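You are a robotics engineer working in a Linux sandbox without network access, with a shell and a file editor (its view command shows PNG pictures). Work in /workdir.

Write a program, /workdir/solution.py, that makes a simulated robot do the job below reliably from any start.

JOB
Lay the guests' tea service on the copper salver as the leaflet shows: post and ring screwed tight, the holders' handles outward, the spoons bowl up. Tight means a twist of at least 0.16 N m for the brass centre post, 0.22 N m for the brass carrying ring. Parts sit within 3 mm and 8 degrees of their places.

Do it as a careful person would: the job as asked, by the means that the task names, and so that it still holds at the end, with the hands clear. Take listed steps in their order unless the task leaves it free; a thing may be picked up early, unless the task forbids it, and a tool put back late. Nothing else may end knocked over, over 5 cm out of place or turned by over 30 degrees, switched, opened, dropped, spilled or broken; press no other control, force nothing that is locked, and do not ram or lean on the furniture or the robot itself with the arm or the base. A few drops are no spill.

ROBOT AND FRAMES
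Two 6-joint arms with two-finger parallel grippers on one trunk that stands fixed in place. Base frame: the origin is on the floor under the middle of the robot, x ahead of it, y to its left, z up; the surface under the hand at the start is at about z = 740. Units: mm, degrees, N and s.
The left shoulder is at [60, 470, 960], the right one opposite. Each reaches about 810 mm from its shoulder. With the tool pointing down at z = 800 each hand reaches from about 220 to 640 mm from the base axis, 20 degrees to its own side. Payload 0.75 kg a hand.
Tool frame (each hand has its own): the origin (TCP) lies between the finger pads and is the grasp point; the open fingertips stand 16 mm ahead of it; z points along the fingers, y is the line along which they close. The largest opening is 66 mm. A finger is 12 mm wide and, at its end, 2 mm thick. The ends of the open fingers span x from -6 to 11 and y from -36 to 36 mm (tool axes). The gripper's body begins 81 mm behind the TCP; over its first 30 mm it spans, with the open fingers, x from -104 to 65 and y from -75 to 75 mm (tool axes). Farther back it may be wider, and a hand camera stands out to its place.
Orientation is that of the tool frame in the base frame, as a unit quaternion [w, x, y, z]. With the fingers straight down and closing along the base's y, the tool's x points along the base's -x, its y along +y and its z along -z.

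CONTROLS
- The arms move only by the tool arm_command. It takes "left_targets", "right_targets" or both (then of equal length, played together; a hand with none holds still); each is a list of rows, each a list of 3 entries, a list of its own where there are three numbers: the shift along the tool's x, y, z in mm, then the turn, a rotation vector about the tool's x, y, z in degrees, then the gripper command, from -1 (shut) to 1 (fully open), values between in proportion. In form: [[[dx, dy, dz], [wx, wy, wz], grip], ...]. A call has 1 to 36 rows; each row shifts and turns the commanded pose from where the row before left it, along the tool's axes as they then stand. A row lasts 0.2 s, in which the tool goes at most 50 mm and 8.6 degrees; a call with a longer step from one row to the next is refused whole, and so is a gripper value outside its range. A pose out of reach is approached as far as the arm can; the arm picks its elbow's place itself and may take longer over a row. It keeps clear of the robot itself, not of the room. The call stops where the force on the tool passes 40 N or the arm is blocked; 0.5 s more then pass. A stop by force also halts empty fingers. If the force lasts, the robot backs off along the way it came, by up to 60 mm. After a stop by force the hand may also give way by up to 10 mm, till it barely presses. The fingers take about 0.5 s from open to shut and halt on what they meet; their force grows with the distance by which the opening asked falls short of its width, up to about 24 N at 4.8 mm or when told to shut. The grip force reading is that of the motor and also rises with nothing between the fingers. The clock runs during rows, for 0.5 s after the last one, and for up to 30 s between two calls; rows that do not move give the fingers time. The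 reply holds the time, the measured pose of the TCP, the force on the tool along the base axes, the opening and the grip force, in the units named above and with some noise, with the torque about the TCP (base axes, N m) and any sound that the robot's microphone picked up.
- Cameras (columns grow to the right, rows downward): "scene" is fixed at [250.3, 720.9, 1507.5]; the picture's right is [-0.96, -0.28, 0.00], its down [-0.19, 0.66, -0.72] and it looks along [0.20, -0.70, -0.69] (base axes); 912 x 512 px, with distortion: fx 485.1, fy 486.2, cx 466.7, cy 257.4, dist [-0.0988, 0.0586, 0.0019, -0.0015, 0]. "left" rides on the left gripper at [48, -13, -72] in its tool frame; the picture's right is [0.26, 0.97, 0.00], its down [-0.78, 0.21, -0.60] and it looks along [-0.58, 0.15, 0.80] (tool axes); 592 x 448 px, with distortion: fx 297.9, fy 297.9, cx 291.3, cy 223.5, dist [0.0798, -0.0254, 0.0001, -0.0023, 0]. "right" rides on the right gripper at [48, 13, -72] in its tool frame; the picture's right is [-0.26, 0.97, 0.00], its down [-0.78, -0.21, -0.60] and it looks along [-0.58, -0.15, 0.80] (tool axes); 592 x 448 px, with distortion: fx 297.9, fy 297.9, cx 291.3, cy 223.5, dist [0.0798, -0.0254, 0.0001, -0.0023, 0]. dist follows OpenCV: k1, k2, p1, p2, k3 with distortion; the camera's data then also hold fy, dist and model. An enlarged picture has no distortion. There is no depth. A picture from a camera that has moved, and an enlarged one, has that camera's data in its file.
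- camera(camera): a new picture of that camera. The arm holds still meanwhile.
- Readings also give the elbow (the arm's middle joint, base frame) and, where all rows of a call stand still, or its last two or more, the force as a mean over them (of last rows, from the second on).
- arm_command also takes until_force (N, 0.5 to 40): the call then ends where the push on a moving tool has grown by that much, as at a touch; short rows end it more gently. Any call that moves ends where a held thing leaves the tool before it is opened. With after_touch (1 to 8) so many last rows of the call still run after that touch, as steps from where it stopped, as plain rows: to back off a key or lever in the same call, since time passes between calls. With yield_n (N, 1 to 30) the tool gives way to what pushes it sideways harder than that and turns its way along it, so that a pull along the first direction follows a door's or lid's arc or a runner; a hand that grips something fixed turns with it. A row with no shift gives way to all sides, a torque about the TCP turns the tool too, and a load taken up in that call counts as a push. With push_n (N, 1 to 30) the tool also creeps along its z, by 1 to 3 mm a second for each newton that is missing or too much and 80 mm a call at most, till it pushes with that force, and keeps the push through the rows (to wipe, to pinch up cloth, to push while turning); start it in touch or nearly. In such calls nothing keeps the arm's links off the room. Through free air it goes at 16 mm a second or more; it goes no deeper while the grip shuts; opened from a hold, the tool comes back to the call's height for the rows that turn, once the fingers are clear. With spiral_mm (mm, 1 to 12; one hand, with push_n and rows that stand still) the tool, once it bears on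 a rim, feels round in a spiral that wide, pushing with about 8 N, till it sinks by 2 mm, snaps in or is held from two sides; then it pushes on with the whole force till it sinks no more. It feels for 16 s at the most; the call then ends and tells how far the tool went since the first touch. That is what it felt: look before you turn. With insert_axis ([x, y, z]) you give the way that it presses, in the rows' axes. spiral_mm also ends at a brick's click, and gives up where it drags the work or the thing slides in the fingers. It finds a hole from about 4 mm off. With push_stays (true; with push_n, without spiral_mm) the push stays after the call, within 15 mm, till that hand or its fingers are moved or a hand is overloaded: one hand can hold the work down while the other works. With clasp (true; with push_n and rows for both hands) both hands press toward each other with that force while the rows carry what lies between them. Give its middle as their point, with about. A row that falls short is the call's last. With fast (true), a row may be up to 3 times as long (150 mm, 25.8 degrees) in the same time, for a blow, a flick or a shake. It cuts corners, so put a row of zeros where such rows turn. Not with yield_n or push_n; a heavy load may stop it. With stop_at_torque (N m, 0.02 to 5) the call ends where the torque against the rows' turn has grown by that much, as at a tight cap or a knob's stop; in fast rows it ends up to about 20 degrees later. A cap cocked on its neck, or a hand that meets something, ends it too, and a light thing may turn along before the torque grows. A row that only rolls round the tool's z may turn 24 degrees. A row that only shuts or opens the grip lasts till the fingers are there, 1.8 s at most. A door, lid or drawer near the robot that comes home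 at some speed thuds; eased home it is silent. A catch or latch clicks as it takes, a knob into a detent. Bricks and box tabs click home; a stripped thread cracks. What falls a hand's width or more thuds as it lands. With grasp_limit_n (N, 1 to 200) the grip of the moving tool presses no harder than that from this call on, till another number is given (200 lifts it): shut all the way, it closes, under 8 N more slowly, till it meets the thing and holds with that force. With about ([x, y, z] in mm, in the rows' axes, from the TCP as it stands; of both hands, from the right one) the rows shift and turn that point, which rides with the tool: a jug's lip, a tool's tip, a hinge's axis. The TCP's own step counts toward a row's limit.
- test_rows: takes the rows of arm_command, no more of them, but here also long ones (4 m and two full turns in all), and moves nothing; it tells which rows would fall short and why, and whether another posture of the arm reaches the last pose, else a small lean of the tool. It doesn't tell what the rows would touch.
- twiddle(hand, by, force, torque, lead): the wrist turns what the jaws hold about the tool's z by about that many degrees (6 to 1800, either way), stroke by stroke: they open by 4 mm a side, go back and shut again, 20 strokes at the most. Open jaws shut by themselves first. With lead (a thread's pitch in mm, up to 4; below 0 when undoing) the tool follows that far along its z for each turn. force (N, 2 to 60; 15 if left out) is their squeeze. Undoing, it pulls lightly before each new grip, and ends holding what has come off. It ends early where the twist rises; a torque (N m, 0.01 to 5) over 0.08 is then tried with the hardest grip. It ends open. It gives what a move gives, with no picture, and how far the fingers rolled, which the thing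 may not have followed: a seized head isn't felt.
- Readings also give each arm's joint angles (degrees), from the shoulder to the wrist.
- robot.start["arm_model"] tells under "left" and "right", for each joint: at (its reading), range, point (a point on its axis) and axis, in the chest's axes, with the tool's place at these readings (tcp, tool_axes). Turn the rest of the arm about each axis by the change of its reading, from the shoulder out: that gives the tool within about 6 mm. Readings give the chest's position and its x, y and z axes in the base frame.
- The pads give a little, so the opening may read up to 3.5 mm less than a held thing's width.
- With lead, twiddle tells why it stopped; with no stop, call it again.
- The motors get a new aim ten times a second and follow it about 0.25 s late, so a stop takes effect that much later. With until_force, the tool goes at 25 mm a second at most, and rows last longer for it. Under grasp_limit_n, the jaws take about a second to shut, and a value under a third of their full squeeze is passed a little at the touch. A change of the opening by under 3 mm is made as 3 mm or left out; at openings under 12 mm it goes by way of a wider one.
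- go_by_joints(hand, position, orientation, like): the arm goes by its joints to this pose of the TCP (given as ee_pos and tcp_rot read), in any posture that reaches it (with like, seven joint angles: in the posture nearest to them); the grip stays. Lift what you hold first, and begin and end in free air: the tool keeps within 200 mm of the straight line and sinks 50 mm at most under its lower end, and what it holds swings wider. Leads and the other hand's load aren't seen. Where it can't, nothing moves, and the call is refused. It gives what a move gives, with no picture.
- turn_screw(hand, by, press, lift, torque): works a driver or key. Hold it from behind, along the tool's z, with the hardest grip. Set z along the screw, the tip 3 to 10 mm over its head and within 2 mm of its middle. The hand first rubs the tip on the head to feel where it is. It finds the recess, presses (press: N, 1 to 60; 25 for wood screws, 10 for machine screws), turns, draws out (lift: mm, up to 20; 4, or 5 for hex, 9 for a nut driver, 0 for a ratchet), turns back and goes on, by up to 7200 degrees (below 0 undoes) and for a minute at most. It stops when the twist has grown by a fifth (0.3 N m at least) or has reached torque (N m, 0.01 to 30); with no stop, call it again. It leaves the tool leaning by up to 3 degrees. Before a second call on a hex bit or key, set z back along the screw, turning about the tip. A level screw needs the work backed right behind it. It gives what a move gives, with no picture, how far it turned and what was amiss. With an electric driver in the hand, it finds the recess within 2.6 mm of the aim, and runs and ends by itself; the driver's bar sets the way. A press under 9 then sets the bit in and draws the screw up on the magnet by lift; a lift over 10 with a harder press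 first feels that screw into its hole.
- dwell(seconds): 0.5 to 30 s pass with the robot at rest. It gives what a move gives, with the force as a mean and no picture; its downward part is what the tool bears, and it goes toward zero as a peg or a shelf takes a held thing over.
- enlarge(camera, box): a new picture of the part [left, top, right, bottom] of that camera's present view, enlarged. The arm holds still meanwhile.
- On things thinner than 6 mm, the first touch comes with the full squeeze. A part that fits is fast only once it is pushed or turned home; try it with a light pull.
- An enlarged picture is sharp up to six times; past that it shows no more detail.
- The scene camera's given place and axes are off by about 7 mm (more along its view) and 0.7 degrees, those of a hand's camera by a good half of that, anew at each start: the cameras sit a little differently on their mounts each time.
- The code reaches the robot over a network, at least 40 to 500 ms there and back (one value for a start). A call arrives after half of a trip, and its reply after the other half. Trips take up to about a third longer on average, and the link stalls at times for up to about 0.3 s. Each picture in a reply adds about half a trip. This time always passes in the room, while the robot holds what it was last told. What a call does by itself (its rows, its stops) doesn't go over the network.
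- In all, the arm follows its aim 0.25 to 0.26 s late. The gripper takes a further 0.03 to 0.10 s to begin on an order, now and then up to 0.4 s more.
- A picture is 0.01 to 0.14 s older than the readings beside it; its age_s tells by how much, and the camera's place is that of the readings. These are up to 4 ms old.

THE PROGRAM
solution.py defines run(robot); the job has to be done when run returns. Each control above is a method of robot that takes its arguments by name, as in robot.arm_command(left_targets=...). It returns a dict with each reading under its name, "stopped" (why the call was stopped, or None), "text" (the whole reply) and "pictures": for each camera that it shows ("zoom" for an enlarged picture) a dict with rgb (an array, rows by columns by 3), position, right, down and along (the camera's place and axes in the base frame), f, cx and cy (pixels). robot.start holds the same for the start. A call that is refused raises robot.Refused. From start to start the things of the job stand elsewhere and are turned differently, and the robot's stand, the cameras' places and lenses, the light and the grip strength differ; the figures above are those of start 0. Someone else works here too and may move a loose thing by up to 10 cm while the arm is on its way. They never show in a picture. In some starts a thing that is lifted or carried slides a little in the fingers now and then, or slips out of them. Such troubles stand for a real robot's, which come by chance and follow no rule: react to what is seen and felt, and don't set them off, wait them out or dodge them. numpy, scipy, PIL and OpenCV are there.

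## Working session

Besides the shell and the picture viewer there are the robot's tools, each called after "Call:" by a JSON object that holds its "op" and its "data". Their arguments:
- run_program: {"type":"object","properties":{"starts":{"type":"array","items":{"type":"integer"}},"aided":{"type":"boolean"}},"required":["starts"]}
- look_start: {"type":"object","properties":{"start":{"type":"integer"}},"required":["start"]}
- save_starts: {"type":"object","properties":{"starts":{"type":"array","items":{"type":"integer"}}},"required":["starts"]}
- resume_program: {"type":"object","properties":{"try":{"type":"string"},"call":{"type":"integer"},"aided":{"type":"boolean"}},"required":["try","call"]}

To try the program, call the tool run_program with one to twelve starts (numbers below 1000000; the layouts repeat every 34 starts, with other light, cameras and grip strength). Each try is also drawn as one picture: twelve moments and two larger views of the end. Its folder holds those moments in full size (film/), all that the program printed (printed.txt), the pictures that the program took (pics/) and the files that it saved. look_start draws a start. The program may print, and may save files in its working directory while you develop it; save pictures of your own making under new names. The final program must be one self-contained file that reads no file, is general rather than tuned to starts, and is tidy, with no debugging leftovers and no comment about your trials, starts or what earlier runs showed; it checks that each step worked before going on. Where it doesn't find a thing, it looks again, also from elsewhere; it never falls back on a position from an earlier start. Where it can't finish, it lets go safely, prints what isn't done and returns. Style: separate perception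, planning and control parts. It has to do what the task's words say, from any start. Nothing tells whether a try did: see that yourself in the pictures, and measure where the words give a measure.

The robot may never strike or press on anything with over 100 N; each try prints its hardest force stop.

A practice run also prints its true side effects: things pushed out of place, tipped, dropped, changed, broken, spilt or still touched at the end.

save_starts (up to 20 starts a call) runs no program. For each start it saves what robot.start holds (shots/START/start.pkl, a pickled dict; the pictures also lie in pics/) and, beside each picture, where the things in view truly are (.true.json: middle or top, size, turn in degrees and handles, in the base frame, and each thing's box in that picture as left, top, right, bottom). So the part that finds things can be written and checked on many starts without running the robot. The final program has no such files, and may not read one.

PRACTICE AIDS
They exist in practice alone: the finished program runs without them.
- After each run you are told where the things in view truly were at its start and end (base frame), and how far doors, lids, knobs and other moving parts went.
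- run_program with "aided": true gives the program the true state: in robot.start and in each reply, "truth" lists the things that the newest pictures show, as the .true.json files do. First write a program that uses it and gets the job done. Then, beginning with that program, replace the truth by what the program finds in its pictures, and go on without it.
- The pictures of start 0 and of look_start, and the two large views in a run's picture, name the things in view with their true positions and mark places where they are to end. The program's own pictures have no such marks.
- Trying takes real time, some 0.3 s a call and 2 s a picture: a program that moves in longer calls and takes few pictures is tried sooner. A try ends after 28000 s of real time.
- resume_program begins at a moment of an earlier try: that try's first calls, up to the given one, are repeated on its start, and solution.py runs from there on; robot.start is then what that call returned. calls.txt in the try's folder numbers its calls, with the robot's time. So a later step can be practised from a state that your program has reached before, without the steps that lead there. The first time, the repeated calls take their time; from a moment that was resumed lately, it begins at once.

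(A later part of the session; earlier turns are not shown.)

```bash
cd /workdir; cat src/f_job.py
```

```text
# ======================================================================================================================
# The job
# ======================================================================================================================

SEARCH_AREA = np.array([[-200.0, -445.0], [262.0, 485.0]])      # in the mat's frame
LANES = {"left": (170, 280, 60, 220), "right": (-60, 30, -150, -10)}    # the y from which each hand may see the salver
SNUG = 0.13                 # N m; a thing that turns freely reads less than this, with the wrist's friction
MOST_STROKES = 24           # twice what a thread takes
PRESS = 2.5                 # how far the aim passes a thing's seat as it is set down
COLUMN_TOP = 935.0          # of the post with the ring on it
MOST_TRIES = 10             # for each place
MISHAPS = (Setback, ValueError, IndexError)     # the latter two where a fit or a plan has no solution


def alike(one, other, distance, angle):
    step = to_step(inverse(one) @ other)
    return norm(step[:3]) < distance and norm(step[3:]) < angle


def tight_enough(torques, wanted):
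    """Whether the torques read so far make sure of the wanted one: the last three by far, or several as the fingers slip."""
    last = np.sort(torques[-7:])
    return np.mean(torques[-3:]) > wanted + 0.11 or last[0] > SNUG and last[-3:].mean() > wanted + 0.07


def pointing_down(hand, x, y, z):
    return joints_for(hand, shift(x, y, z) @ turn(Y, np.pi))


class Job:
    """One arm works at a time, while the idle one waits aside or is out `watching`.

    `held` is the thing in the working hand and `grasp` the way it is held, or is about to be. `traces` are the spots
    where things were lost that haven't been looked for yet, and `astray` tells that the salver has been lost.
    """

    def __init__(self, robot):
        self.world = World()
        self.arms = {hand: Arm(robot, hand, self.world.calibration) for hand in SIDE}
        self.arm, self.held, self.grasp = self.arms["right"], None, None
        self.traces, self.penalties, self.astray, self.watching = [], {}, False, False
        self.uncalibrated = list(SIDE)

    @property
    def in_hand(self):
        return inverse(self.grasp.pose)

    @property
    def idle(self):
        return next(arm for arm in self.arms.values() if arm is not self.arm)

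    # Moving

    def unseen(self):
        """The height up to which there may be things that haven't been found."""
        missing = [kind for kind in KINDS if len(self.world.of_kind(kind)) + bool(self.held and self.held.kind is kind) < kind.count]
        return max([MAT_Z + kind.height for kind in missing] + [COLUMN_TOP * self.astray])

    def reach(self, tool):
        return joints_for(self.arm.hand, within_reach(self.arm.hand, tool)[0])

    def route(self, joints, arm):
        """The legs of a free way for an arm and its load to the joint angles, or None."""
        clutter, load = Clutter(self.world), np.zeros((0, 3))
        if arm is self.idle:
            clutter.keep_off(self.arm.hand, self.arm.joints, 110)
        elif self.held:
            load = carry(self.in_hand, self.held.kind.skin)
        return plan_route(clutter, arm.hand, arm.joints, joints, max(arm.gap, arm.opening), load,
                          max(CARRY_HEIGHT, self.unseen() + 15))

    def go(self, joints, arm=None):
        """Takes an arm over everything to the joint angles; unless another is given, the working one."""
        arm = arm or self.arm
        if arm is self.arm and self.watching:
            self.park(self.idle)
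        legs = self.route(joints, arm)
        if legs is None:
            raise Setback(f"the {arm.hand} arm finds no free way")
        arm.trim, self.watching = np.eye(4), arm is self.idle
        for leg, speed in zip(legs, (BRISK, BRISK, STEADY)):
            if np.ptp(leg, axis=0).max() > 0.3 * DEG:
                arm.follow(leg, speed)

    def park(self, arm):
        self.go(pointing_down(arm.hand, 300, 600 * SIDE[arm.hand], 1060), arm)
        self.watching = False

    def use(self, hand):
        if self.arm is not self.arms[hand]:
            self.park(self.arm)
            self.arm = self.arms[hand]

    # Looking

    def look(self):
        """A view from where the hand stands, which also tells where the hand and the salver truly are."""
        view = self.arm.picture()
        if not self.world.locate(view, self.held and (self.held.kind, self.in_hand)) and view.salver_due > 100:
            self.astray = True
            raise Setback("the salver isn't where it was")
        self.arm.agree_with(view)
        return view

    def overview(self):
        """Looks for the salver from high up."""
        hand = self.arm.hand
        x, y = self.world.calibration.salver()[:2, 3] + RANDOM.normal(size=2) * 25
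        self.go(pointing_down(hand, np.clip(x - 220, 230, 290), np.clip(y, min(LANES[hand]), max(LANES[hand]) - 20), 1020))
        self.world.calibration.loosen_mat(15)
        self.astray = False
        self.look()

    def find_salver(self, hand):
        """Calibrates a hand's camera on its fingers, and its arm on the salver."""
        self.use(hand)
        mounted, views = False, 0
        for i, lane in enumerate(2 * LANES[hand]):
            self.go(pointing_down(hand, 260 + 50 * (i // 4), lane, 1010))
            view = self.arm.picture()
            mounted = mounted or self.world.calibration.fit_mount(view)
            if mounted and self.world.locate(view):
                self.world.views.append(view)
                views += 1
            if views == 2:
                self.uncalibrated.remove(hand)
                return self.scan(*SEARCH_AREA, 1.4, [hand])
        raise Setback("the salver isn't to be seen")

    def scan(self, low, high, looks, hands=None):
        """Takes views of a region of the mat's frame, till they show each spot about so many times."""
        x, y = grid(*np.linspace(low, high, 32).T)
        for hand in hands or sorted(SIDE, key=lambda hand: hand != self.arm.hand):
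            for _ in range(8):
                spots = carry(self.world.calibration.mat(), np.column_stack([x, y, 0 * x]))
                needs = np.clip(looks + 0 * x - sum(coverage(view.hand, view.camera, spots) for view in self.world.views), 0, 1)
                needs *= (spots[:, 1] * SIDE[hand] > 30 * SIDE[hand] - 20) * (spots[:, 0] > 180)
                needs *= np.where(self.world.beyond_mat(spots).max(1) < 30, 1, 0.5)
                if needs.sum() < 0.03 * len(spots):
                    break
                joints, gain = plan_look(Clutter(self.world, unseen=self.unseen()), hand, self.arms[hand].joints, spots, needs,
                                         self.world.views)
                if gain < 0.015 * len(spots):
                    break
                self.use(hand)
                self.arm.opening = FULL_OPENING
                self.go(joints)
                self.world.views.append(self.look())

    def search(self):
        """Looks for what is missing: about the spots where it was lost, then everywhere, more and more closely."""
        spots = [carry(inverse(self.world.calibration.mat()), trace)[:2] for trace in self.traces]
        stages = [(spot - reach, spot + reach, looks, least, True)
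                  for reach, looks, least in ((80, 1.4, 0.88), (150, 2.2, 0.8)) for spot in spots]
        stages += [(*SEARCH_AREA, looks, least, bool(spots) or looks > 3) for looks, least in ((1.4, 0.85), (2.6, 0.78), (3.8, 0.7))]
        for low, high, looks, least, anyhow in stages:
            if self.world.missing():
                self.scan(low, high, looks)
                recognise(self.world, low, high, least, anyhow)
        self.traces = []

    def lose(self, things):
        """Strikes off things that aren't where they were thought to be."""
        for thing in things:
            self.world.things.remove(thing)
            self.traces.append(thing.middle)
        if things:
            self.world.views.clear()
            raise Setback(f"the {things[0].kind.name} isn't where it was")

    def sight(self, thing):
        """Looks at a thing from where the hand stands, corrects its pose, and checks its neighbours."""
        view = self.look()
        views = [view] + (self.watch() if self.watching else [])
        self.lose(vanished(self.world, view) if presence(measure(self.world, views, thing)) > SEEN else [thing])

    def watch(self):
        """The idle hand's views of the held spoon: one if it finds a place to look from, else none."""
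        arm, idle = self.arm, self.idle
        if not self.watching:
            clutter = Clutter(self.world, unseen=self.unseen()).keep_off(arm.hand, arm.joints, 160)
            postures = plan_watch(self.world, clutter, idle.hand, idle.joints, arm.tool @ self.in_hand, arm.tool[:3, 1])
            joints = next((joints for joints in postures if self.route(joints, idle)), None)
            if joints is None:
                return []
            self.go(joints, idle)
        view = idle.picture()
        view.beside = arm.hand, arm.tool, arm.gap
        return [view] if self.world.locate(view) else []

    def measure_held(self, closely):
        """Looks how the thing sits in the hand. A close look at a spoon, which its own camera sees edge on, takes both."""
        kind = self.held.kind
        views = self.watch() if closely and kind is SPOON and not self.arm.empty else []
        in_hand = None if self.arm.empty else fit_held(self.world, [self.look()] + views, kind, self.in_hand)
        if in_hand is not None:
            self.grasp = self.grasp.shifted_to(inverse(in_hand))
        elif self.arm.empty or not self.grasp.suits(self.arm.gap):
            raise Setback(f"the {kind.name} isn't between the fingers")

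    # Handling

    def grip_for(self, plan, near=None):
        """Chooses the grasp for a plan, and returns the tool's pose for it."""
        penalty = self.penalties.get((plan.thing, plan.hand), 0)
        grip = plan_grip(self.world, plan, penalty, near)
        if grip is None:
            raise Setback(f"there is no grip on the {plan.thing.kind.name}")
        plan.grasp = grasps_of(plan.thing.kind)[grip[0]]
        return grip[1]

    def approach(self, plan):
        """Brings the open fingers to just before the plan's thing, looking at it on the way; returns the tool's goal."""
        self.use(plan.hand)
        arm, thing = self.arm, plan.thing
        tool = self.grip_for(plan)
        for _ in range(3):
            arm.opening = max(plan.grasp.opening, 40)
            self.go(self.reach(tool @ shift(z=-plan.grasp.back)))
            self.sight(thing)
            tool = self.grip_for(plan, tool)
            if alike(arm.tool, tool @ shift(z=-plan.grasp.back), 14, 14 * DEG):
                break
        else:
            raise Setback(f"the hand doesn't come to rest before the {thing.kind.name}")
        self.grasp, arm.opening = plan.grasp, plan.grasp.opening
        arm.slide(tool @ shift(z=8 - self.grasp.back))
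        arm.slide(tool @ shift(z=-self.grasp.depth - 4))
        level, before = self.grasp.pose[2, 3] * UP, thing.pose
        self.sight(thing)
        if thing.kind is HOLDER and abs(yaw_of(inverse(before) @ thing.pose)) > 10 * DEG:
            raise Setback("the holder's handle isn't where it was")
        tool = shift(*carry(thing.pose, level) - carry(before, level)) @ tool
        arm.settle(tool @ shift(z=-self.grasp.depth - 4), tolerances=(1, 4, 1.5))
        return tool

    def close_on(self, thing, tool):
        """Takes hold of the thing with the tool at a pose. For a lying spoon, the fingertips feel for the ground."""
        arm = self.arm
        arm.slide(tool, SLOW)
        if thing.kind is SPOON and not thing.socketed:
            arm.dip(tool, FINGERTIP * UP, PRESS)
        else:
            arm.settle(tool)
        arm.set_opening(0, thing.kind.mass, LIGHT_GRIP if thing.socketed else FULL_GRIP)
        miss = inverse(tool) @ arm.tool
        miss[1, 3] = 0
        self.held, self.grasp = thing, self.grasp.shifted_to(self.grasp.pose @ miss)
        self.world.things.remove(thing)
        self.world.views.clear()
        if arm.gap < 2 or not self.grasp.suits(arm.gap):
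            self.let_go()
            raise Setback(f"the fingers didn't close on the {thing.kind.name}")

    def draw_out(self, depth):
        """Lifts the held spoon out of its socket, where it would jam unless it is upright and only lightly held."""
        arm, pose = self.arm, self.arm.tool @ self.in_hand
        waist = carry(pose, 18 * UP)
        upright = turned_about(waist, np.cross(pose[:3, 2], UP)) @ arm.tool
        arm.slide(upright, SLOW, carry(self.in_hand, 18 * UP))
        self.world.calibration.loosen_mat(1.0)
        self.lift(depth)
        arm.set_opening(0, self.held.kind.mass)

    def lift(self, depth):
        """Lifts the held thing out of a place of that depth; in steps, as a lagging shoulder would drag it sideways."""
        arm, start = self.arm, self.arm.tool
        for rise in np.linspace(0, depth + HOVER, max(int(depth / 13), 0) + 2)[1:]:
            arm.slide(shift(z=rise) @ start, point=self.in_hand[:3, 3])
            if arm.tool[2, 3] < start[2, 3] + rise - 9:
                raise Setback(f"the {self.held.kind.name} doesn't come up")

    def bring(self, places):
        """Carries the held thing to hover over the first of the places that it can go in; returns that and the pose."""
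        arm, tool = self.arm, None
        for _ in range(6):
            arrived = tool is not None
            self.measure_held(arrived)
            release = plan_release(Clutter(self.world), arm.hand, self.grasp, places(), tool)
            if release is None:
                raise Setback(f"there is no way to put the {self.held.kind.name} down")
            place, pose = release
            tool, foot = pose @ self.grasp.pose, self.in_hand[:3, 3]
            hover = within_reach(arm.hand, shift(z=place.depth + HOVER) @ tool, foot)[0]
            if arrived and alike(arm.tool, hover, 7, 4 * DEG):
                return place, pose
            if alike(arm.tool, hover, 18, 15 * DEG):
                arm.slide(hover, point=foot)
            else:
                self.go(self.reach(hover))
        raise Setback(f"the {self.held.kind.name} doesn't come to rest over its place")

    def lower(self, place, pose):
        """Lowers the held thing into its place, step by step. Returns by how much it stays too high."""
        arm, foot, tool = self.arm, self.in_hand[:3, 3], pose @ self.grasp.pose

        def height():
            return carry(arm.tool, foot)[2] - pose[2, 3]

        entry = shift(z=max(place.depth - 1, 0)) @ tool
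        poised = arm.way_along(entry[None], foot)[0]
        poised[1] -= 8 / lever_of(arm.hand, poised)
        arm.follow(poised, SLOW)
        goal = max(place.depth - 6, -PRESS)
        arm.dip(entry, foot, max(place.depth - 1, 0) - goal)
        stalls = 0
        while stalls < 2 and (goal > -PRESS or height() > 1.5):
            stalls = stalls + 1 if height() > goal + 3.5 else 0
            goal = max(goal if stalls else height() - 10, -PRESS)
            arm.slide(shift(z=goal) @ tool, SLOW, foot, 2 * DEG, pressing=True)
        return height()

    def beside_socket(self, place):
        """Whether the held thing is a spoon that has gone down beside its socket rather than into it."""
        if self.held.kind is not SPOON or not place.depth:
            return False
        self.measure_held(True)
        return norm((carry(self.arm.tool @ self.in_hand, place.depth * UP) - place.pose[:3, 3])[:2]) > 6.5

    def put(self, places):
        """Sets the held thing into the first of the places that it can go in, feeling about if it catches on the rim."""
        for nudge in ((0, 0), (0, 0), (1.3, 0), (0, 1.3), (-1.3, 0), (0, -1.3)):
            place, pose = self.bring(places)
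            height = self.lower(place, shift(*nudge) @ pose)
            self.world.calibration.loosen_salver(1.5 * (place.name is not None))
            if height < 3 + THREAD_DEPTH * (place.skew_cost > 0) and not self.beside_socket(place):
                self.held.place = place.name
                return
            self.lift(place.depth - height)
        raise Setback(f"the {self.held.kind.name} doesn't go in")

    def screw(self):
        """Screws the held thing home stroke by stroke, pressing down so that the salver doesn't turn along."""
        arm, thing, torques = self.arm, self.held, [0.0] * 7
        for _ in range(MOST_STROKES):
            posture, runout = arm.reading, self.grasp.runout
            end = min(posture[5] + (2 * np.arcsin(3.5 / runout) if runout > 3.5 else np.inf), JOINT_HIGH[5])
            while arm.reading[5] < end - 6 * DEG and arm.gap > self.grasp.width - 4:
                snug = max(torques[-4:]) > SNUG
                torques.append(arm.twist(posture, min(end - arm.reading[5], (5 if snug else 22) * DEG), 9 if snug else 4))
                thing.tight = tight_enough(torques, TIGHT[thing.kind])
                if thing.tight:
                    return
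            self.regrip()
        raise Setback(f"the {thing.kind.name} doesn't get tight")

    def regrip(self):
        """Lets go of a thing on its thread, winds the wrist back and takes hold again."""
        arm, thing = self.arm, self.held
        self.let_go(FULL_OPENING - 10)
        room = arm.reading[5] - JOINT_LOW[5]
        arm.roll(-(room - room % thing.kind.period if thing.kind.period else room))
        self.world.calibration.loosen_salver(1.5)
        self.sight(thing)
        seat = self.world.calibration.salver() @ LAYOUT[thing.kind][0]
        seat = shift(*seat[:3, 3] + UP * np.clip(thing.pose[2, 3] - seat[2, 3], 0, THREAD_DEPTH))
        spins = yaw_of(thing.pose) + (np.array([0, np.pi]) if thing.kind.period else circle(360))
        self.grasp = grasps_of(thing.kind)[grasps_of(thing.kind).runout.argmin()]
        tools = seat @ turn(Z, spins) @ self.grasp.pose
        self.close_on(thing, tools[norm(to_step(inverse(arm.tool) @ tools)[:, 3:]).argmin()])

    def let_go(self, opening=None):
        """Opens the fingers on the held thing, which is then thought to be where it was."""
        arm, thing = self.arm, self.held
        arm.relax()
        thing.pose, self.held = arm.tool @ self.in_hand, None
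        self.world.things.append(thing)
        arm.set_opening(opening or self.grasp.opening)

    def withdraw(self):
        """Draws the open fingers back from a thing."""
        grasp, self.grasp = self.grasp, None
        self.arm.slide(self.arm.tool @ shift(z=-grasp.back))
        self.arm.set_opening(max(grasp.opening, 40))

    def leave(self):
        """Lets go of the held thing, draws back, and looks where it has come to sit."""
        thing = self.held
        self.let_go()
        self.withdraw()
        self.sight(thing)
        thing.place = self.world.place_of(thing)

    def draw_salver(self):
        """Slides the salver a little nearer, if the arms could hardly work over its middle."""
        plan = plan_pull(self.world)
        if plan is None:
            return
        hand, tool, pull = plan
        self.use(hand)
        arm, self.arm.opening = self.arm, PULL_OPENING
        self.go(self.reach(tool @ shift(z=-45)))
        self.look()
        arm.slide(tool, SLOW)
        arm.settle(tool, tolerances=(1.5, 1.5, 1.5))
        start = arm.tool
        try:
            arm.set_opening(0)
            arm.slide(shift(*pull) @ start, SLOW)
        finally:
            self.world.calibration.push_salver((arm.tool - start)[:3, 3])
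            self.world.views.clear()
            arm.relax()
            arm.set_opening(PULL_OPENING)
        arm.slide(arm.tool @ shift(z=-45))
        self.look()

    def candidates(self, kind, name):
        """The thing that sits in a place, if one does, or else those that may be put there: first what is in the way."""
        seated, loose = self.world.at_place(kind, name), [thing for thing in self.world.of_kind(kind) if thing.place is None]
        return [seated] if seated else [thing for thing in loose if on_salver(self.world, thing)] or loose

    def fill(self, kind, name):
        """One move towards having a thing of the kind sit in the place of that name, and tight if it has a thread.

        What is stacked on the thing is first set aside.
        """
        things = self.candidates(kind, name)
        cover = next(filter(None, map(self.world.cover_of, things)), None)
        if cover:
            cover.place = None
            self.transfer([cover], lambda: stopovers(self.world, cover)[0])
        elif things:
            self.transfer(things, lambda: next(place for place in places_for(self.world, kind) if place.name == name))
        else:
            raise Setback(f"no {kind.name} is to be seen")

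    def transfer(self, things, goal):
        """Takes one of the things to the place that `goal` gives, or else to a stopover on the way there."""
        def places():
            first = plan.via or goal()
            if plan.tipping:
                first.allow_tipping()
            return [first] + stopovers(self.world, thing)

        kind, plan = things[0].kind, None
        for close in (np.inf, CLOSE_COST):
            plan = plan or plan_transfer(self.world, things, goal(), self.penalties, close)
        if plan is None:
            self.penalties.clear()
            raise Setback(f"there is no way to move the {kind.name}")
        thing, depth = plan.thing, origin_of(self.world, plan.thing).depth
        try:
            self.close_on(thing, self.approach(plan))
            if thing.place is None:
                (self.draw_out if thing.socketed else self.lift)(depth)
                self.put(places)
            if kind in TIGHT and thing.place is not None and plan.grasp.coaxial:
                self.screw()
            self.leave()
            if plan.via:
                thing.place = None
            elif thing.place is None and goal().name is not None:
                raise Setback(f"the {kind.name} doesn't sit in its place")
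        except Setback:
            self.penalties[thing, plan.hand] = self.penalties.get((thing, plan.hand), 0) + plan.misgivings()
            raise

    def recover(self):
        """Frees the working hand after a setback: what it still holds is set down, and it draws back."""
        arm, thing = self.arm, self.held
        if thing and arm.empty:
            self.traces.append(carry(arm.tool @ self.in_hand, thing.kind.shape.centre))
            self.held = None
        elif thing:
            moved = (arm.tool @ self.in_hand - thing.pose)[:3, 3]
            if thing.place is None and norm(moved[:2]) < 8 and moved[2] < origin_of(self.world, thing).depth + 3:
                arm.slide(shift(z=-moved[2]) @ arm.tool, SLOW)
            elif thing.place is None:
                if self.astray:
                    self.overview()
                self.put(lambda: stopovers(self.world, thing) + last_resorts(self.world, thing, arm.tool @ self.in_hand))
            self.leave()
        if self.grasp:
            self.withdraw()
        if self.astray:
            self.overview()

    def inspect(self, slack):
        """Looks the salver over from several sides; what is out of place, with that slack, is then due again.

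        A glass hardly shows under its lid, which tells where it is.
        """
        self.world.views.clear()
        centre = carry(inverse(self.world.calibration.mat()), self.world.calibration.salver()[:3, 3])[:2]
        self.scan(centre - 100, centre + 100, 2.2)
        gone = []
        for thing in self.world.movable():
            if not on_salver(self.world, thing) or thing.kind is GLASS and self.world.cover_of(thing):
                continue
            matches = measure(self.world, self.world.views, thing)
            if presence(matches) > SEEN:
                thing.place = self.world.place_of(thing, slack)
            elif presence(matches) < ABSENT and matches[:, 1].sum() > 80:
                gone.append(thing)
        self.lose(gone)

    def due(self):
        """The kinds and the names of the places that are still to be done, in the leaflet's order."""
        sitting = {(thing.kind, thing.place) for thing in self.world.things if thing.tight or thing.kind not in TIGHT}
        return [(kind, place.name) for kind in KINDS for place in places_for(self.world, kind) if (kind, place.name) not in sitting]

    def lay(self):
        """Works through the leaflet, and starts a step anew where it goes wrong.

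        The salver is inspected at the end, and more strictly before the holders are filled.
        """
        tries, unchecked = collections.Counter(), None
        while self.due() or unchecked:
            kind, name = (self.due() or [(None, None)])[0]
            tries[kind, name] += 1
            if tries[kind, name] > MOST_TRIES:
                return
            try:
                self.recover()
                while self.uncalibrated:
                    self.find_salver(self.uncalibrated[0])
                if self.traces or kind and not self.candidates(kind, name):
                    self.search()
                if kind is None or kind is GLASS and unchecked is HOLDER:
                    self.inspect(0.9 if kind else 1.25)
                    unchecked = None
                elif (kind, name) in self.due():
                    if kind is POST and not any(on_salver(self.world, thing) for thing in self.world.things):
                        self.draw_salver()
                    unchecked = kind
                    self.fill(kind, name)
            except MISHAPS as mishap:
                print(f"Setback: {mishap}.")

    def finish(self):
        """Leaves the hands empty and clear."""
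        for _ in range(3):
            try:
                self.recover()
                self.park(self.arm)
                return
            except MISHAPS as mishap:
                print(f"Setback: {mishap}.")


def run(robot):
    job = Job(robot)
    job.lay()
    job.finish()
    undone = collections.Counter(kind.name for kind, _ in job.due())
    print("Not done: " + ", ".join(f"{count} x {name}" for name, count in undone.items()) if undone else "The service is laid.")
```

```bash
cd /workdir; cat dev/harness.py; cat dev/x40.py; cat build.py; cat dev/lg.sh; ls runs/036_start56 | head -50
```

```text
# ---------------------------------------------------------------- dev harness
import sys, pickle, time, io, traceback, os
np.set_printoptions(suppress=True, linewidth=220, precision=2)
class _P(pickle.Pickler):
    def persistent_id(s, o):
        if isinstance(o, Kind): return 'kind:' + o.name
        if isinstance(o, Tap): return 'robot'
class _U(pickle.Unpickler):
    def persistent_load(s, i): return s.robot if i == 'robot' else {k.name: k for k in KINDS}[i[5:]]
    def find_class(s, m, n): return globals()[n] if n in ('Job','World','Arm','Thing','Calibration','View','Grasp','Place','Transfer') else super().find_class(m, n)
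def dump(o, f):
    for c in (Job, World, Arm, Thing, Calibration, View, Grasp, Place, Transfer):
        c.__module__ = 'devmod'; setattr(sys.modules.setdefault('devmod', type(sys)('devmod')), c.__name__, c)
    with open(f, 'wb') as h: _P(h).dump(o)
def load(f, robot=None):
    u = _U(open(f, 'rb')); u.robot = robot; return u.load()
class Tap:
    def __init__(s, robot): s.robot, s.start, s.Refused, s.n, s.last, s.t, s.verbose = robot, robot.start, robot.Refused, 0, robot.start, 0, False
    def __getattr__(s, name):
        def call(**k):
            s.n += 1
            r = getattr(s.robot, name)(**k)
            if 'time_s' in r: s.last, s.t = r, r['time_s']
            if r.get('pictures'): s.pic = list(r['pictures'].values())[0]
            if r.get('stopped') or 'sound' in r or 'heard' in r.get('text', '') or s.verbose: log('  !', name, r.get('stopped'), [l for l in r['text'].split('\n') if not l.startswith(('left', 'right', 'chest', 'time'))])
            return r
        return call
TAP = None
def log(*a): print(f'[{TAP.n} {TAP.t:.0f}s {time.process_time():.0f}c]' if TAP else '', *a, flush=True)
def pstr(p): return f'{p[:3,3].round(1)} t{tilt_of(p)/DEG:.1f} y{yaw_of(p)/DEG:.0f}'
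def sstr(p): return to_step(p) / [1, 1, 1, DEG, DEG, DEG]
def wrap_fn(owner, name, after=None, before=None):
    f = getattr(owner, name) if owner else globals()[name]
    def g(*a, **k):
        if before: before(*a, **k)
        r = f(*a, **k)
        if after: after(r, *a, **k)
        return r
    setattr(owner, name, g) if owner else globals().__setitem__(name, g)
def overlay(view, rgb, items, k=1.5):
    im = cv2.resize(np.ascontiguousarray(rgb[..., ::-1]), None, fx=k, fy=k, interpolation=cv2.INTER_CUBIC); b = inverse(view.camera)
    for shape, pose, col in items:
        s = view.visible_edges(shape, b @ pose, [(a, b @ c) for a, c, _ in items if c is not pose], 6 / k)
        for p in view.project(carry(b @ pose, s[:, :3])): cv2.circle(im, tuple((((p + .5) * k - .5) * 16).astype(int).tolist()), 11, col, -1, cv2.LINE_AA, 4)
    return im
def world_items(w): return [(SALVER, w.calibration.salver(), (255, 0, 255)), (MAT, w.calibration.mat(), (255, 0, 255))] + [(t.kind.shape, t.pose, (0, 255, 0)) for t in w.things]
def checkpoint(job, extra=None):
    v, job.world.views = job.world.views, []
    dump((job, extra), f'state_{TAP.n}.pkl'); job.world.views = v; log('checkpoint', TAP.n)
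def trace():
    def pic(v, arm):
        v.call = TAP.n; cv2.imwrite(f'look_{TAP.n}.png', TAP.pic['rgb'][..., ::-1])
    wrap_fn(Arm, 'picture', pic)
    def loc(r, w, v, held=None):
        log(' locate', v.hand, r, 'mat', w.calibration.state[32:] / [1, 1, DEG, 1, 1, DEG], 'trim', sstr(inverse(tool_pose(v.hand, v.joints + w.calibration.joint_errors(v.hand, v.joints))) @ v.tool), 'tool', v.tool[:3, 3].round())
    def loc0(w, v, held=None):
        dump((w.calibration, w.things, held, v.hand, v.joints, v.opening, v.focal, v.centre, v.beside), f'look_{v.call}.pkl')
    wrap_fn(World, 'locate', loc, loc0)
    wrap_fn(None, 'refine', lambda r, w, vs, kind, pose, *a, **k: log('  refine', kind.name, pstr(r[0]), 'moved', (r[0][:3, 3] - pose[:3, 3]).round(1), 'sup', round(support(r[1]), 2), 'pre', round(presence(r[1]), 2), r[1][:, 1].round()))
    last = {}
    wrap_fn(None, 'fit_thing', lambda r, *a, **k: last.update(m=r[1], p=r[0]))
    wrap_fn(None, 'fit_held', lambda r, w, v, kind, ih: log('  held', kind.name, *(('change', sstr(r @ inverse(ih)).round(1), 'foot', r[:3, 3].round(1), 'dfoot', (r - ih)[:3, 3].round(1), pstr(v[0].tool @ r)) if r is not None else ('NOT SEEN',)), 'sup', round(support(last['m']), 2), 'pre', round(presence(last['m']), 2), last['m'][:, 1].round(), 'gap', v[0].opening))
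    wrap_fn(None, 'fit_seated', lambda r, w, vs, kind, pose, *a, **k: log('  seated', kind.name, pstr(r[0]), 'moved', (r[0][:3, 3] - pose[:3, 3]).round(1), 'sup', round(support(r[1]), 2), 'pre', round(presence(r[1]), 2), r[1][:, 1].round()))
    wrap_fn(None, 'vanished', lambda r, *a: r and log('  VANISHED', [(t.kind.name, pstr(t.pose)) for t in r]))
    wrap_fn(None, 'recognise', lambda r, w, lo, hi, le, a: log('RECOGNISE', lo, hi, le, a, len(w.views), 'views; missing', [k.name for k in w.missing()], *([f'\n    T {t.kind.name} {t.middle.round()} t{tilt_of(t.pose)/DEG:.0f} {t.place}' for t in w.things if not hasattr(t, 'told') and not setattr(t, 'told', 1)])))
    def po(r, w, t, *a):
        l = min(inverse(w.calibration.salver() @ LAYOUT[t.kind]) @ t.pose, key=lambda p: norm(p[:3, 3])); h = t.kind.height / 2 * UP
        log('PLACE', t.kind.name, r, 'off', (carry(l, h) - h).round(1), f'tilt {tilt_of(l)/DEG:.1f} yaw {yaw_of(l)/DEG:.0f}')
    wrap_fn(World, 'place_of', po)
    wrap_fn(Job, 'fill', None, lambda job, kind, name: (checkpoint(job), log('FILL', kind.name, name)))
    wrap_fn(Setback, '__init__', lambda r, s, m: log('SETBACK', m))
    def sl(r, arm, tool, speed=STEADY, point=TCP, *a, **k):
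        log('   slide', speed, 'err', carry(arm.tool, point) - carry(tool, point), sstr(inverse(tool) @ arm.tool)[3:], 'F', arm.readings['wrist_force'])
    wrap_fn(Arm, 'slide', sl)
    n0 = [0]
    wrap_fn(Arm, 'settle', lambda r, arm, tool, point=TCP, *a, **k: log('   settle', TAP.n - n0[0], 'err', carry(arm.tool, point) - carry(tool, point)), lambda *a, **k: n0.__setitem__(0, TAP.n))
    wrap_fn(Arm, 'dip', lambda r, arm, tool, point, b: log('   dip err', carry(arm.tool, point) - carry(tool, point), 'F', arm.readings['wrist_force']))
    wrap_fn(Arm, 'twist', lambda r, arm, ax, ang, p: log('   twist', round(ang / DEG), p, r, 'roll', round(arm.reading[5] / DEG), arm.tool[:3, 3], 'F', arm.readings['wrist_force'], arm.gap))
    wrap_fn(Job, 'close_on', lambda r, job, t, tool: t.kind in TIGHT and log('  runout', job.grasp.runout.round(1), job.grasp.pose[:3, 3]))
    wrap_fn(Job, 'inspect', None, lambda job, *a: (checkpoint(job), log('FILL inspect')))
    wrap_fn(None, 'plan_pull', lambda r, w: log('plan pull', r and (r[0], r[1][:3, 3], r[2])))
    wrap_fn(None, 'plan_watch', lambda r, w, c, h, j, p, a: log('plan watch', len(r) and (tool_pose(h, r[0]) @ CAMERA_MOUNT[h])[:3, 3] - p[:3, 3], a))
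    wrap_fn(Job, 'beside_socket', lambda r, job, p: job.held.kind is SPOON and log('  LOWER beside', r, (carry(job.arm.tool @ job.in_hand, p.depth * UP) - p.pose[:3, 3])[:2]))
    wrap_fn(Job, 'draw_out', lambda r, job, d: log('  DRAWN'))
    wrap_fn(Job, 'lower', lambda r, *a: log('  LOWER short', round(r, 1)))
    wrap_fn(Arm, 'set_opening', lambda r, arm, o, *a, **k: log('   grip', o, 'gap', arm.gap, arm.readings['grasp_force']))
    wrap_fn(None, 'plan_transfer', lambda r, *a: log('plan', r and (r.thing.kind.name, pstr(r.thing.pose), r.hand, round(r.cost, 1), r.via and r.via.pose[:3, 3])))
    wrap_fn(None, 'plan_grip', lambda r, w, p, *a: log(' grip', r and (r[0], 'w', grasps_of(p.thing.kind)[r[0]].width, r[1][:3, 3], r[1][:3, 2])))
    wrap_fn(None, 'plan_release', lambda r, c, h, g, *a: log(' release', r and (r[0].name, pstr(r[1]), (r[1] @ g.pose)[:3, 2])))
def trace_follow():
    st={}
    def b(arm,way,*a,**k): st['q']=arm.joints; st['r']=arm.reading; st['t']=TAP.t
    def a(r,arm,way,speed,*a,**k):
        g=np.atleast_2d(way)[-1]; log('      f',round(speed),'want',(g-st['q'])/DEG,'err',(arm.joints-g)/DEG)
    wrap_fn(Arm,'follow',a,b)
true_run = run
def resume(robot, path):
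    job, _ = load(path, robot); job.uncalibrated = []
    job.lay(); job.finish(); log('DUE', [(k.name, n) for k, n in job.due()])
def main(robot): true_run(robot)
def run(robot):
    global TAP
    sys.stdout = open('out.txt', 'w'); TAP = Tap(robot); trace()
    try: main(TAP)
    except Exception: traceback.print_exc(file=sys.stdout)
    log('end')
def main(robot): resume(robot, '/workdir/runs/034_start51/state_757.pkl')
import sys,glob
parts=sorted(glob.glob('/workdir/src/[a-z]_*.py'))
code=''.join(open(p).read() for p in parts)
open('/workdir/dev/core.py','w').write(code)
if len(sys.argv)>1:
    if sys.argv[1]=='final': open('/workdir/solution.py','w').write(code)
    else: open('/workdir/solution.py','w').write(code+'\n\n'+open('/workdir/dev/harness.py').read()+'\n\n'+(open(sys.argv[1]).read() if sys.argv[1]!='dev' else ''))
#!/bin/bash
# lg.sh RUN [brief|mid|all] [from] [to]
f=/workdir/runs/$1/out.txt; m=${2:-brief}
case $m in
brief) p='FILL|PLACE|SETBACK|RECOG|    T |VANISH|NOT SEEN|  ! |Trace|Error|  File|DUE|Not done|laid|Giving|end$|LOWER';;
mid) p='FILL|PLACE|SETBACK|RECOG|    T |VANISH|  ! |Trace|Error|  File|DUE|Not done|laid|Giving|end$|LOWER|plan|held|seated|refine|grip|release|False';;
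all) p='.';;
esac
awk -v a=${3:-0} -v b=${4:-99999} '{ if (match($0,/^\[[0-9]+ /)) n=substr($0,2,RLENGTH-2)+0; if (n>=a && n<=b) print }' $f | grep -E "$p" | sed -e 's/np.float64//g; s/np.int64//g; s/array//g; s/  */ /g; s/ [0-9]*c\]/]/' | cut -c1-${W:-170}
calls.txt
film
film.png
look_1003.pkl
look_1003.png
look_1004.pkl
look_1004.png
look_1009.pkl
look_1009.png
look_1012.pkl
look_1012.png
look_1026.pkl
look_1026.png
look_1032.pkl
look_1032.png
look_1033.pkl
look_1033.png
look_1035.pkl
look_1035.png
look_1036.pkl
look_1036.png
look_1049.pkl
look_1049.png
look_1050.pkl
look_1050.png
look_1055.pkl
look_1055.png
look_1056.pkl
look_1056.png
look_106.pkl
look_106.png
look_1061.pkl
look_1061.png
look_1064.pkl
look_1064.png
look_1068.pkl
look_1068.png
look_1072.pkl
look_1072.png
look_1076.pkl
look_1076.png
look_1080.pkl
look_1080.png
look_1083.pkl
look_1083.png
look_1095.pkl
look_1095.png
look_1099.pkl
look_1099.png
look_11.pkl
```

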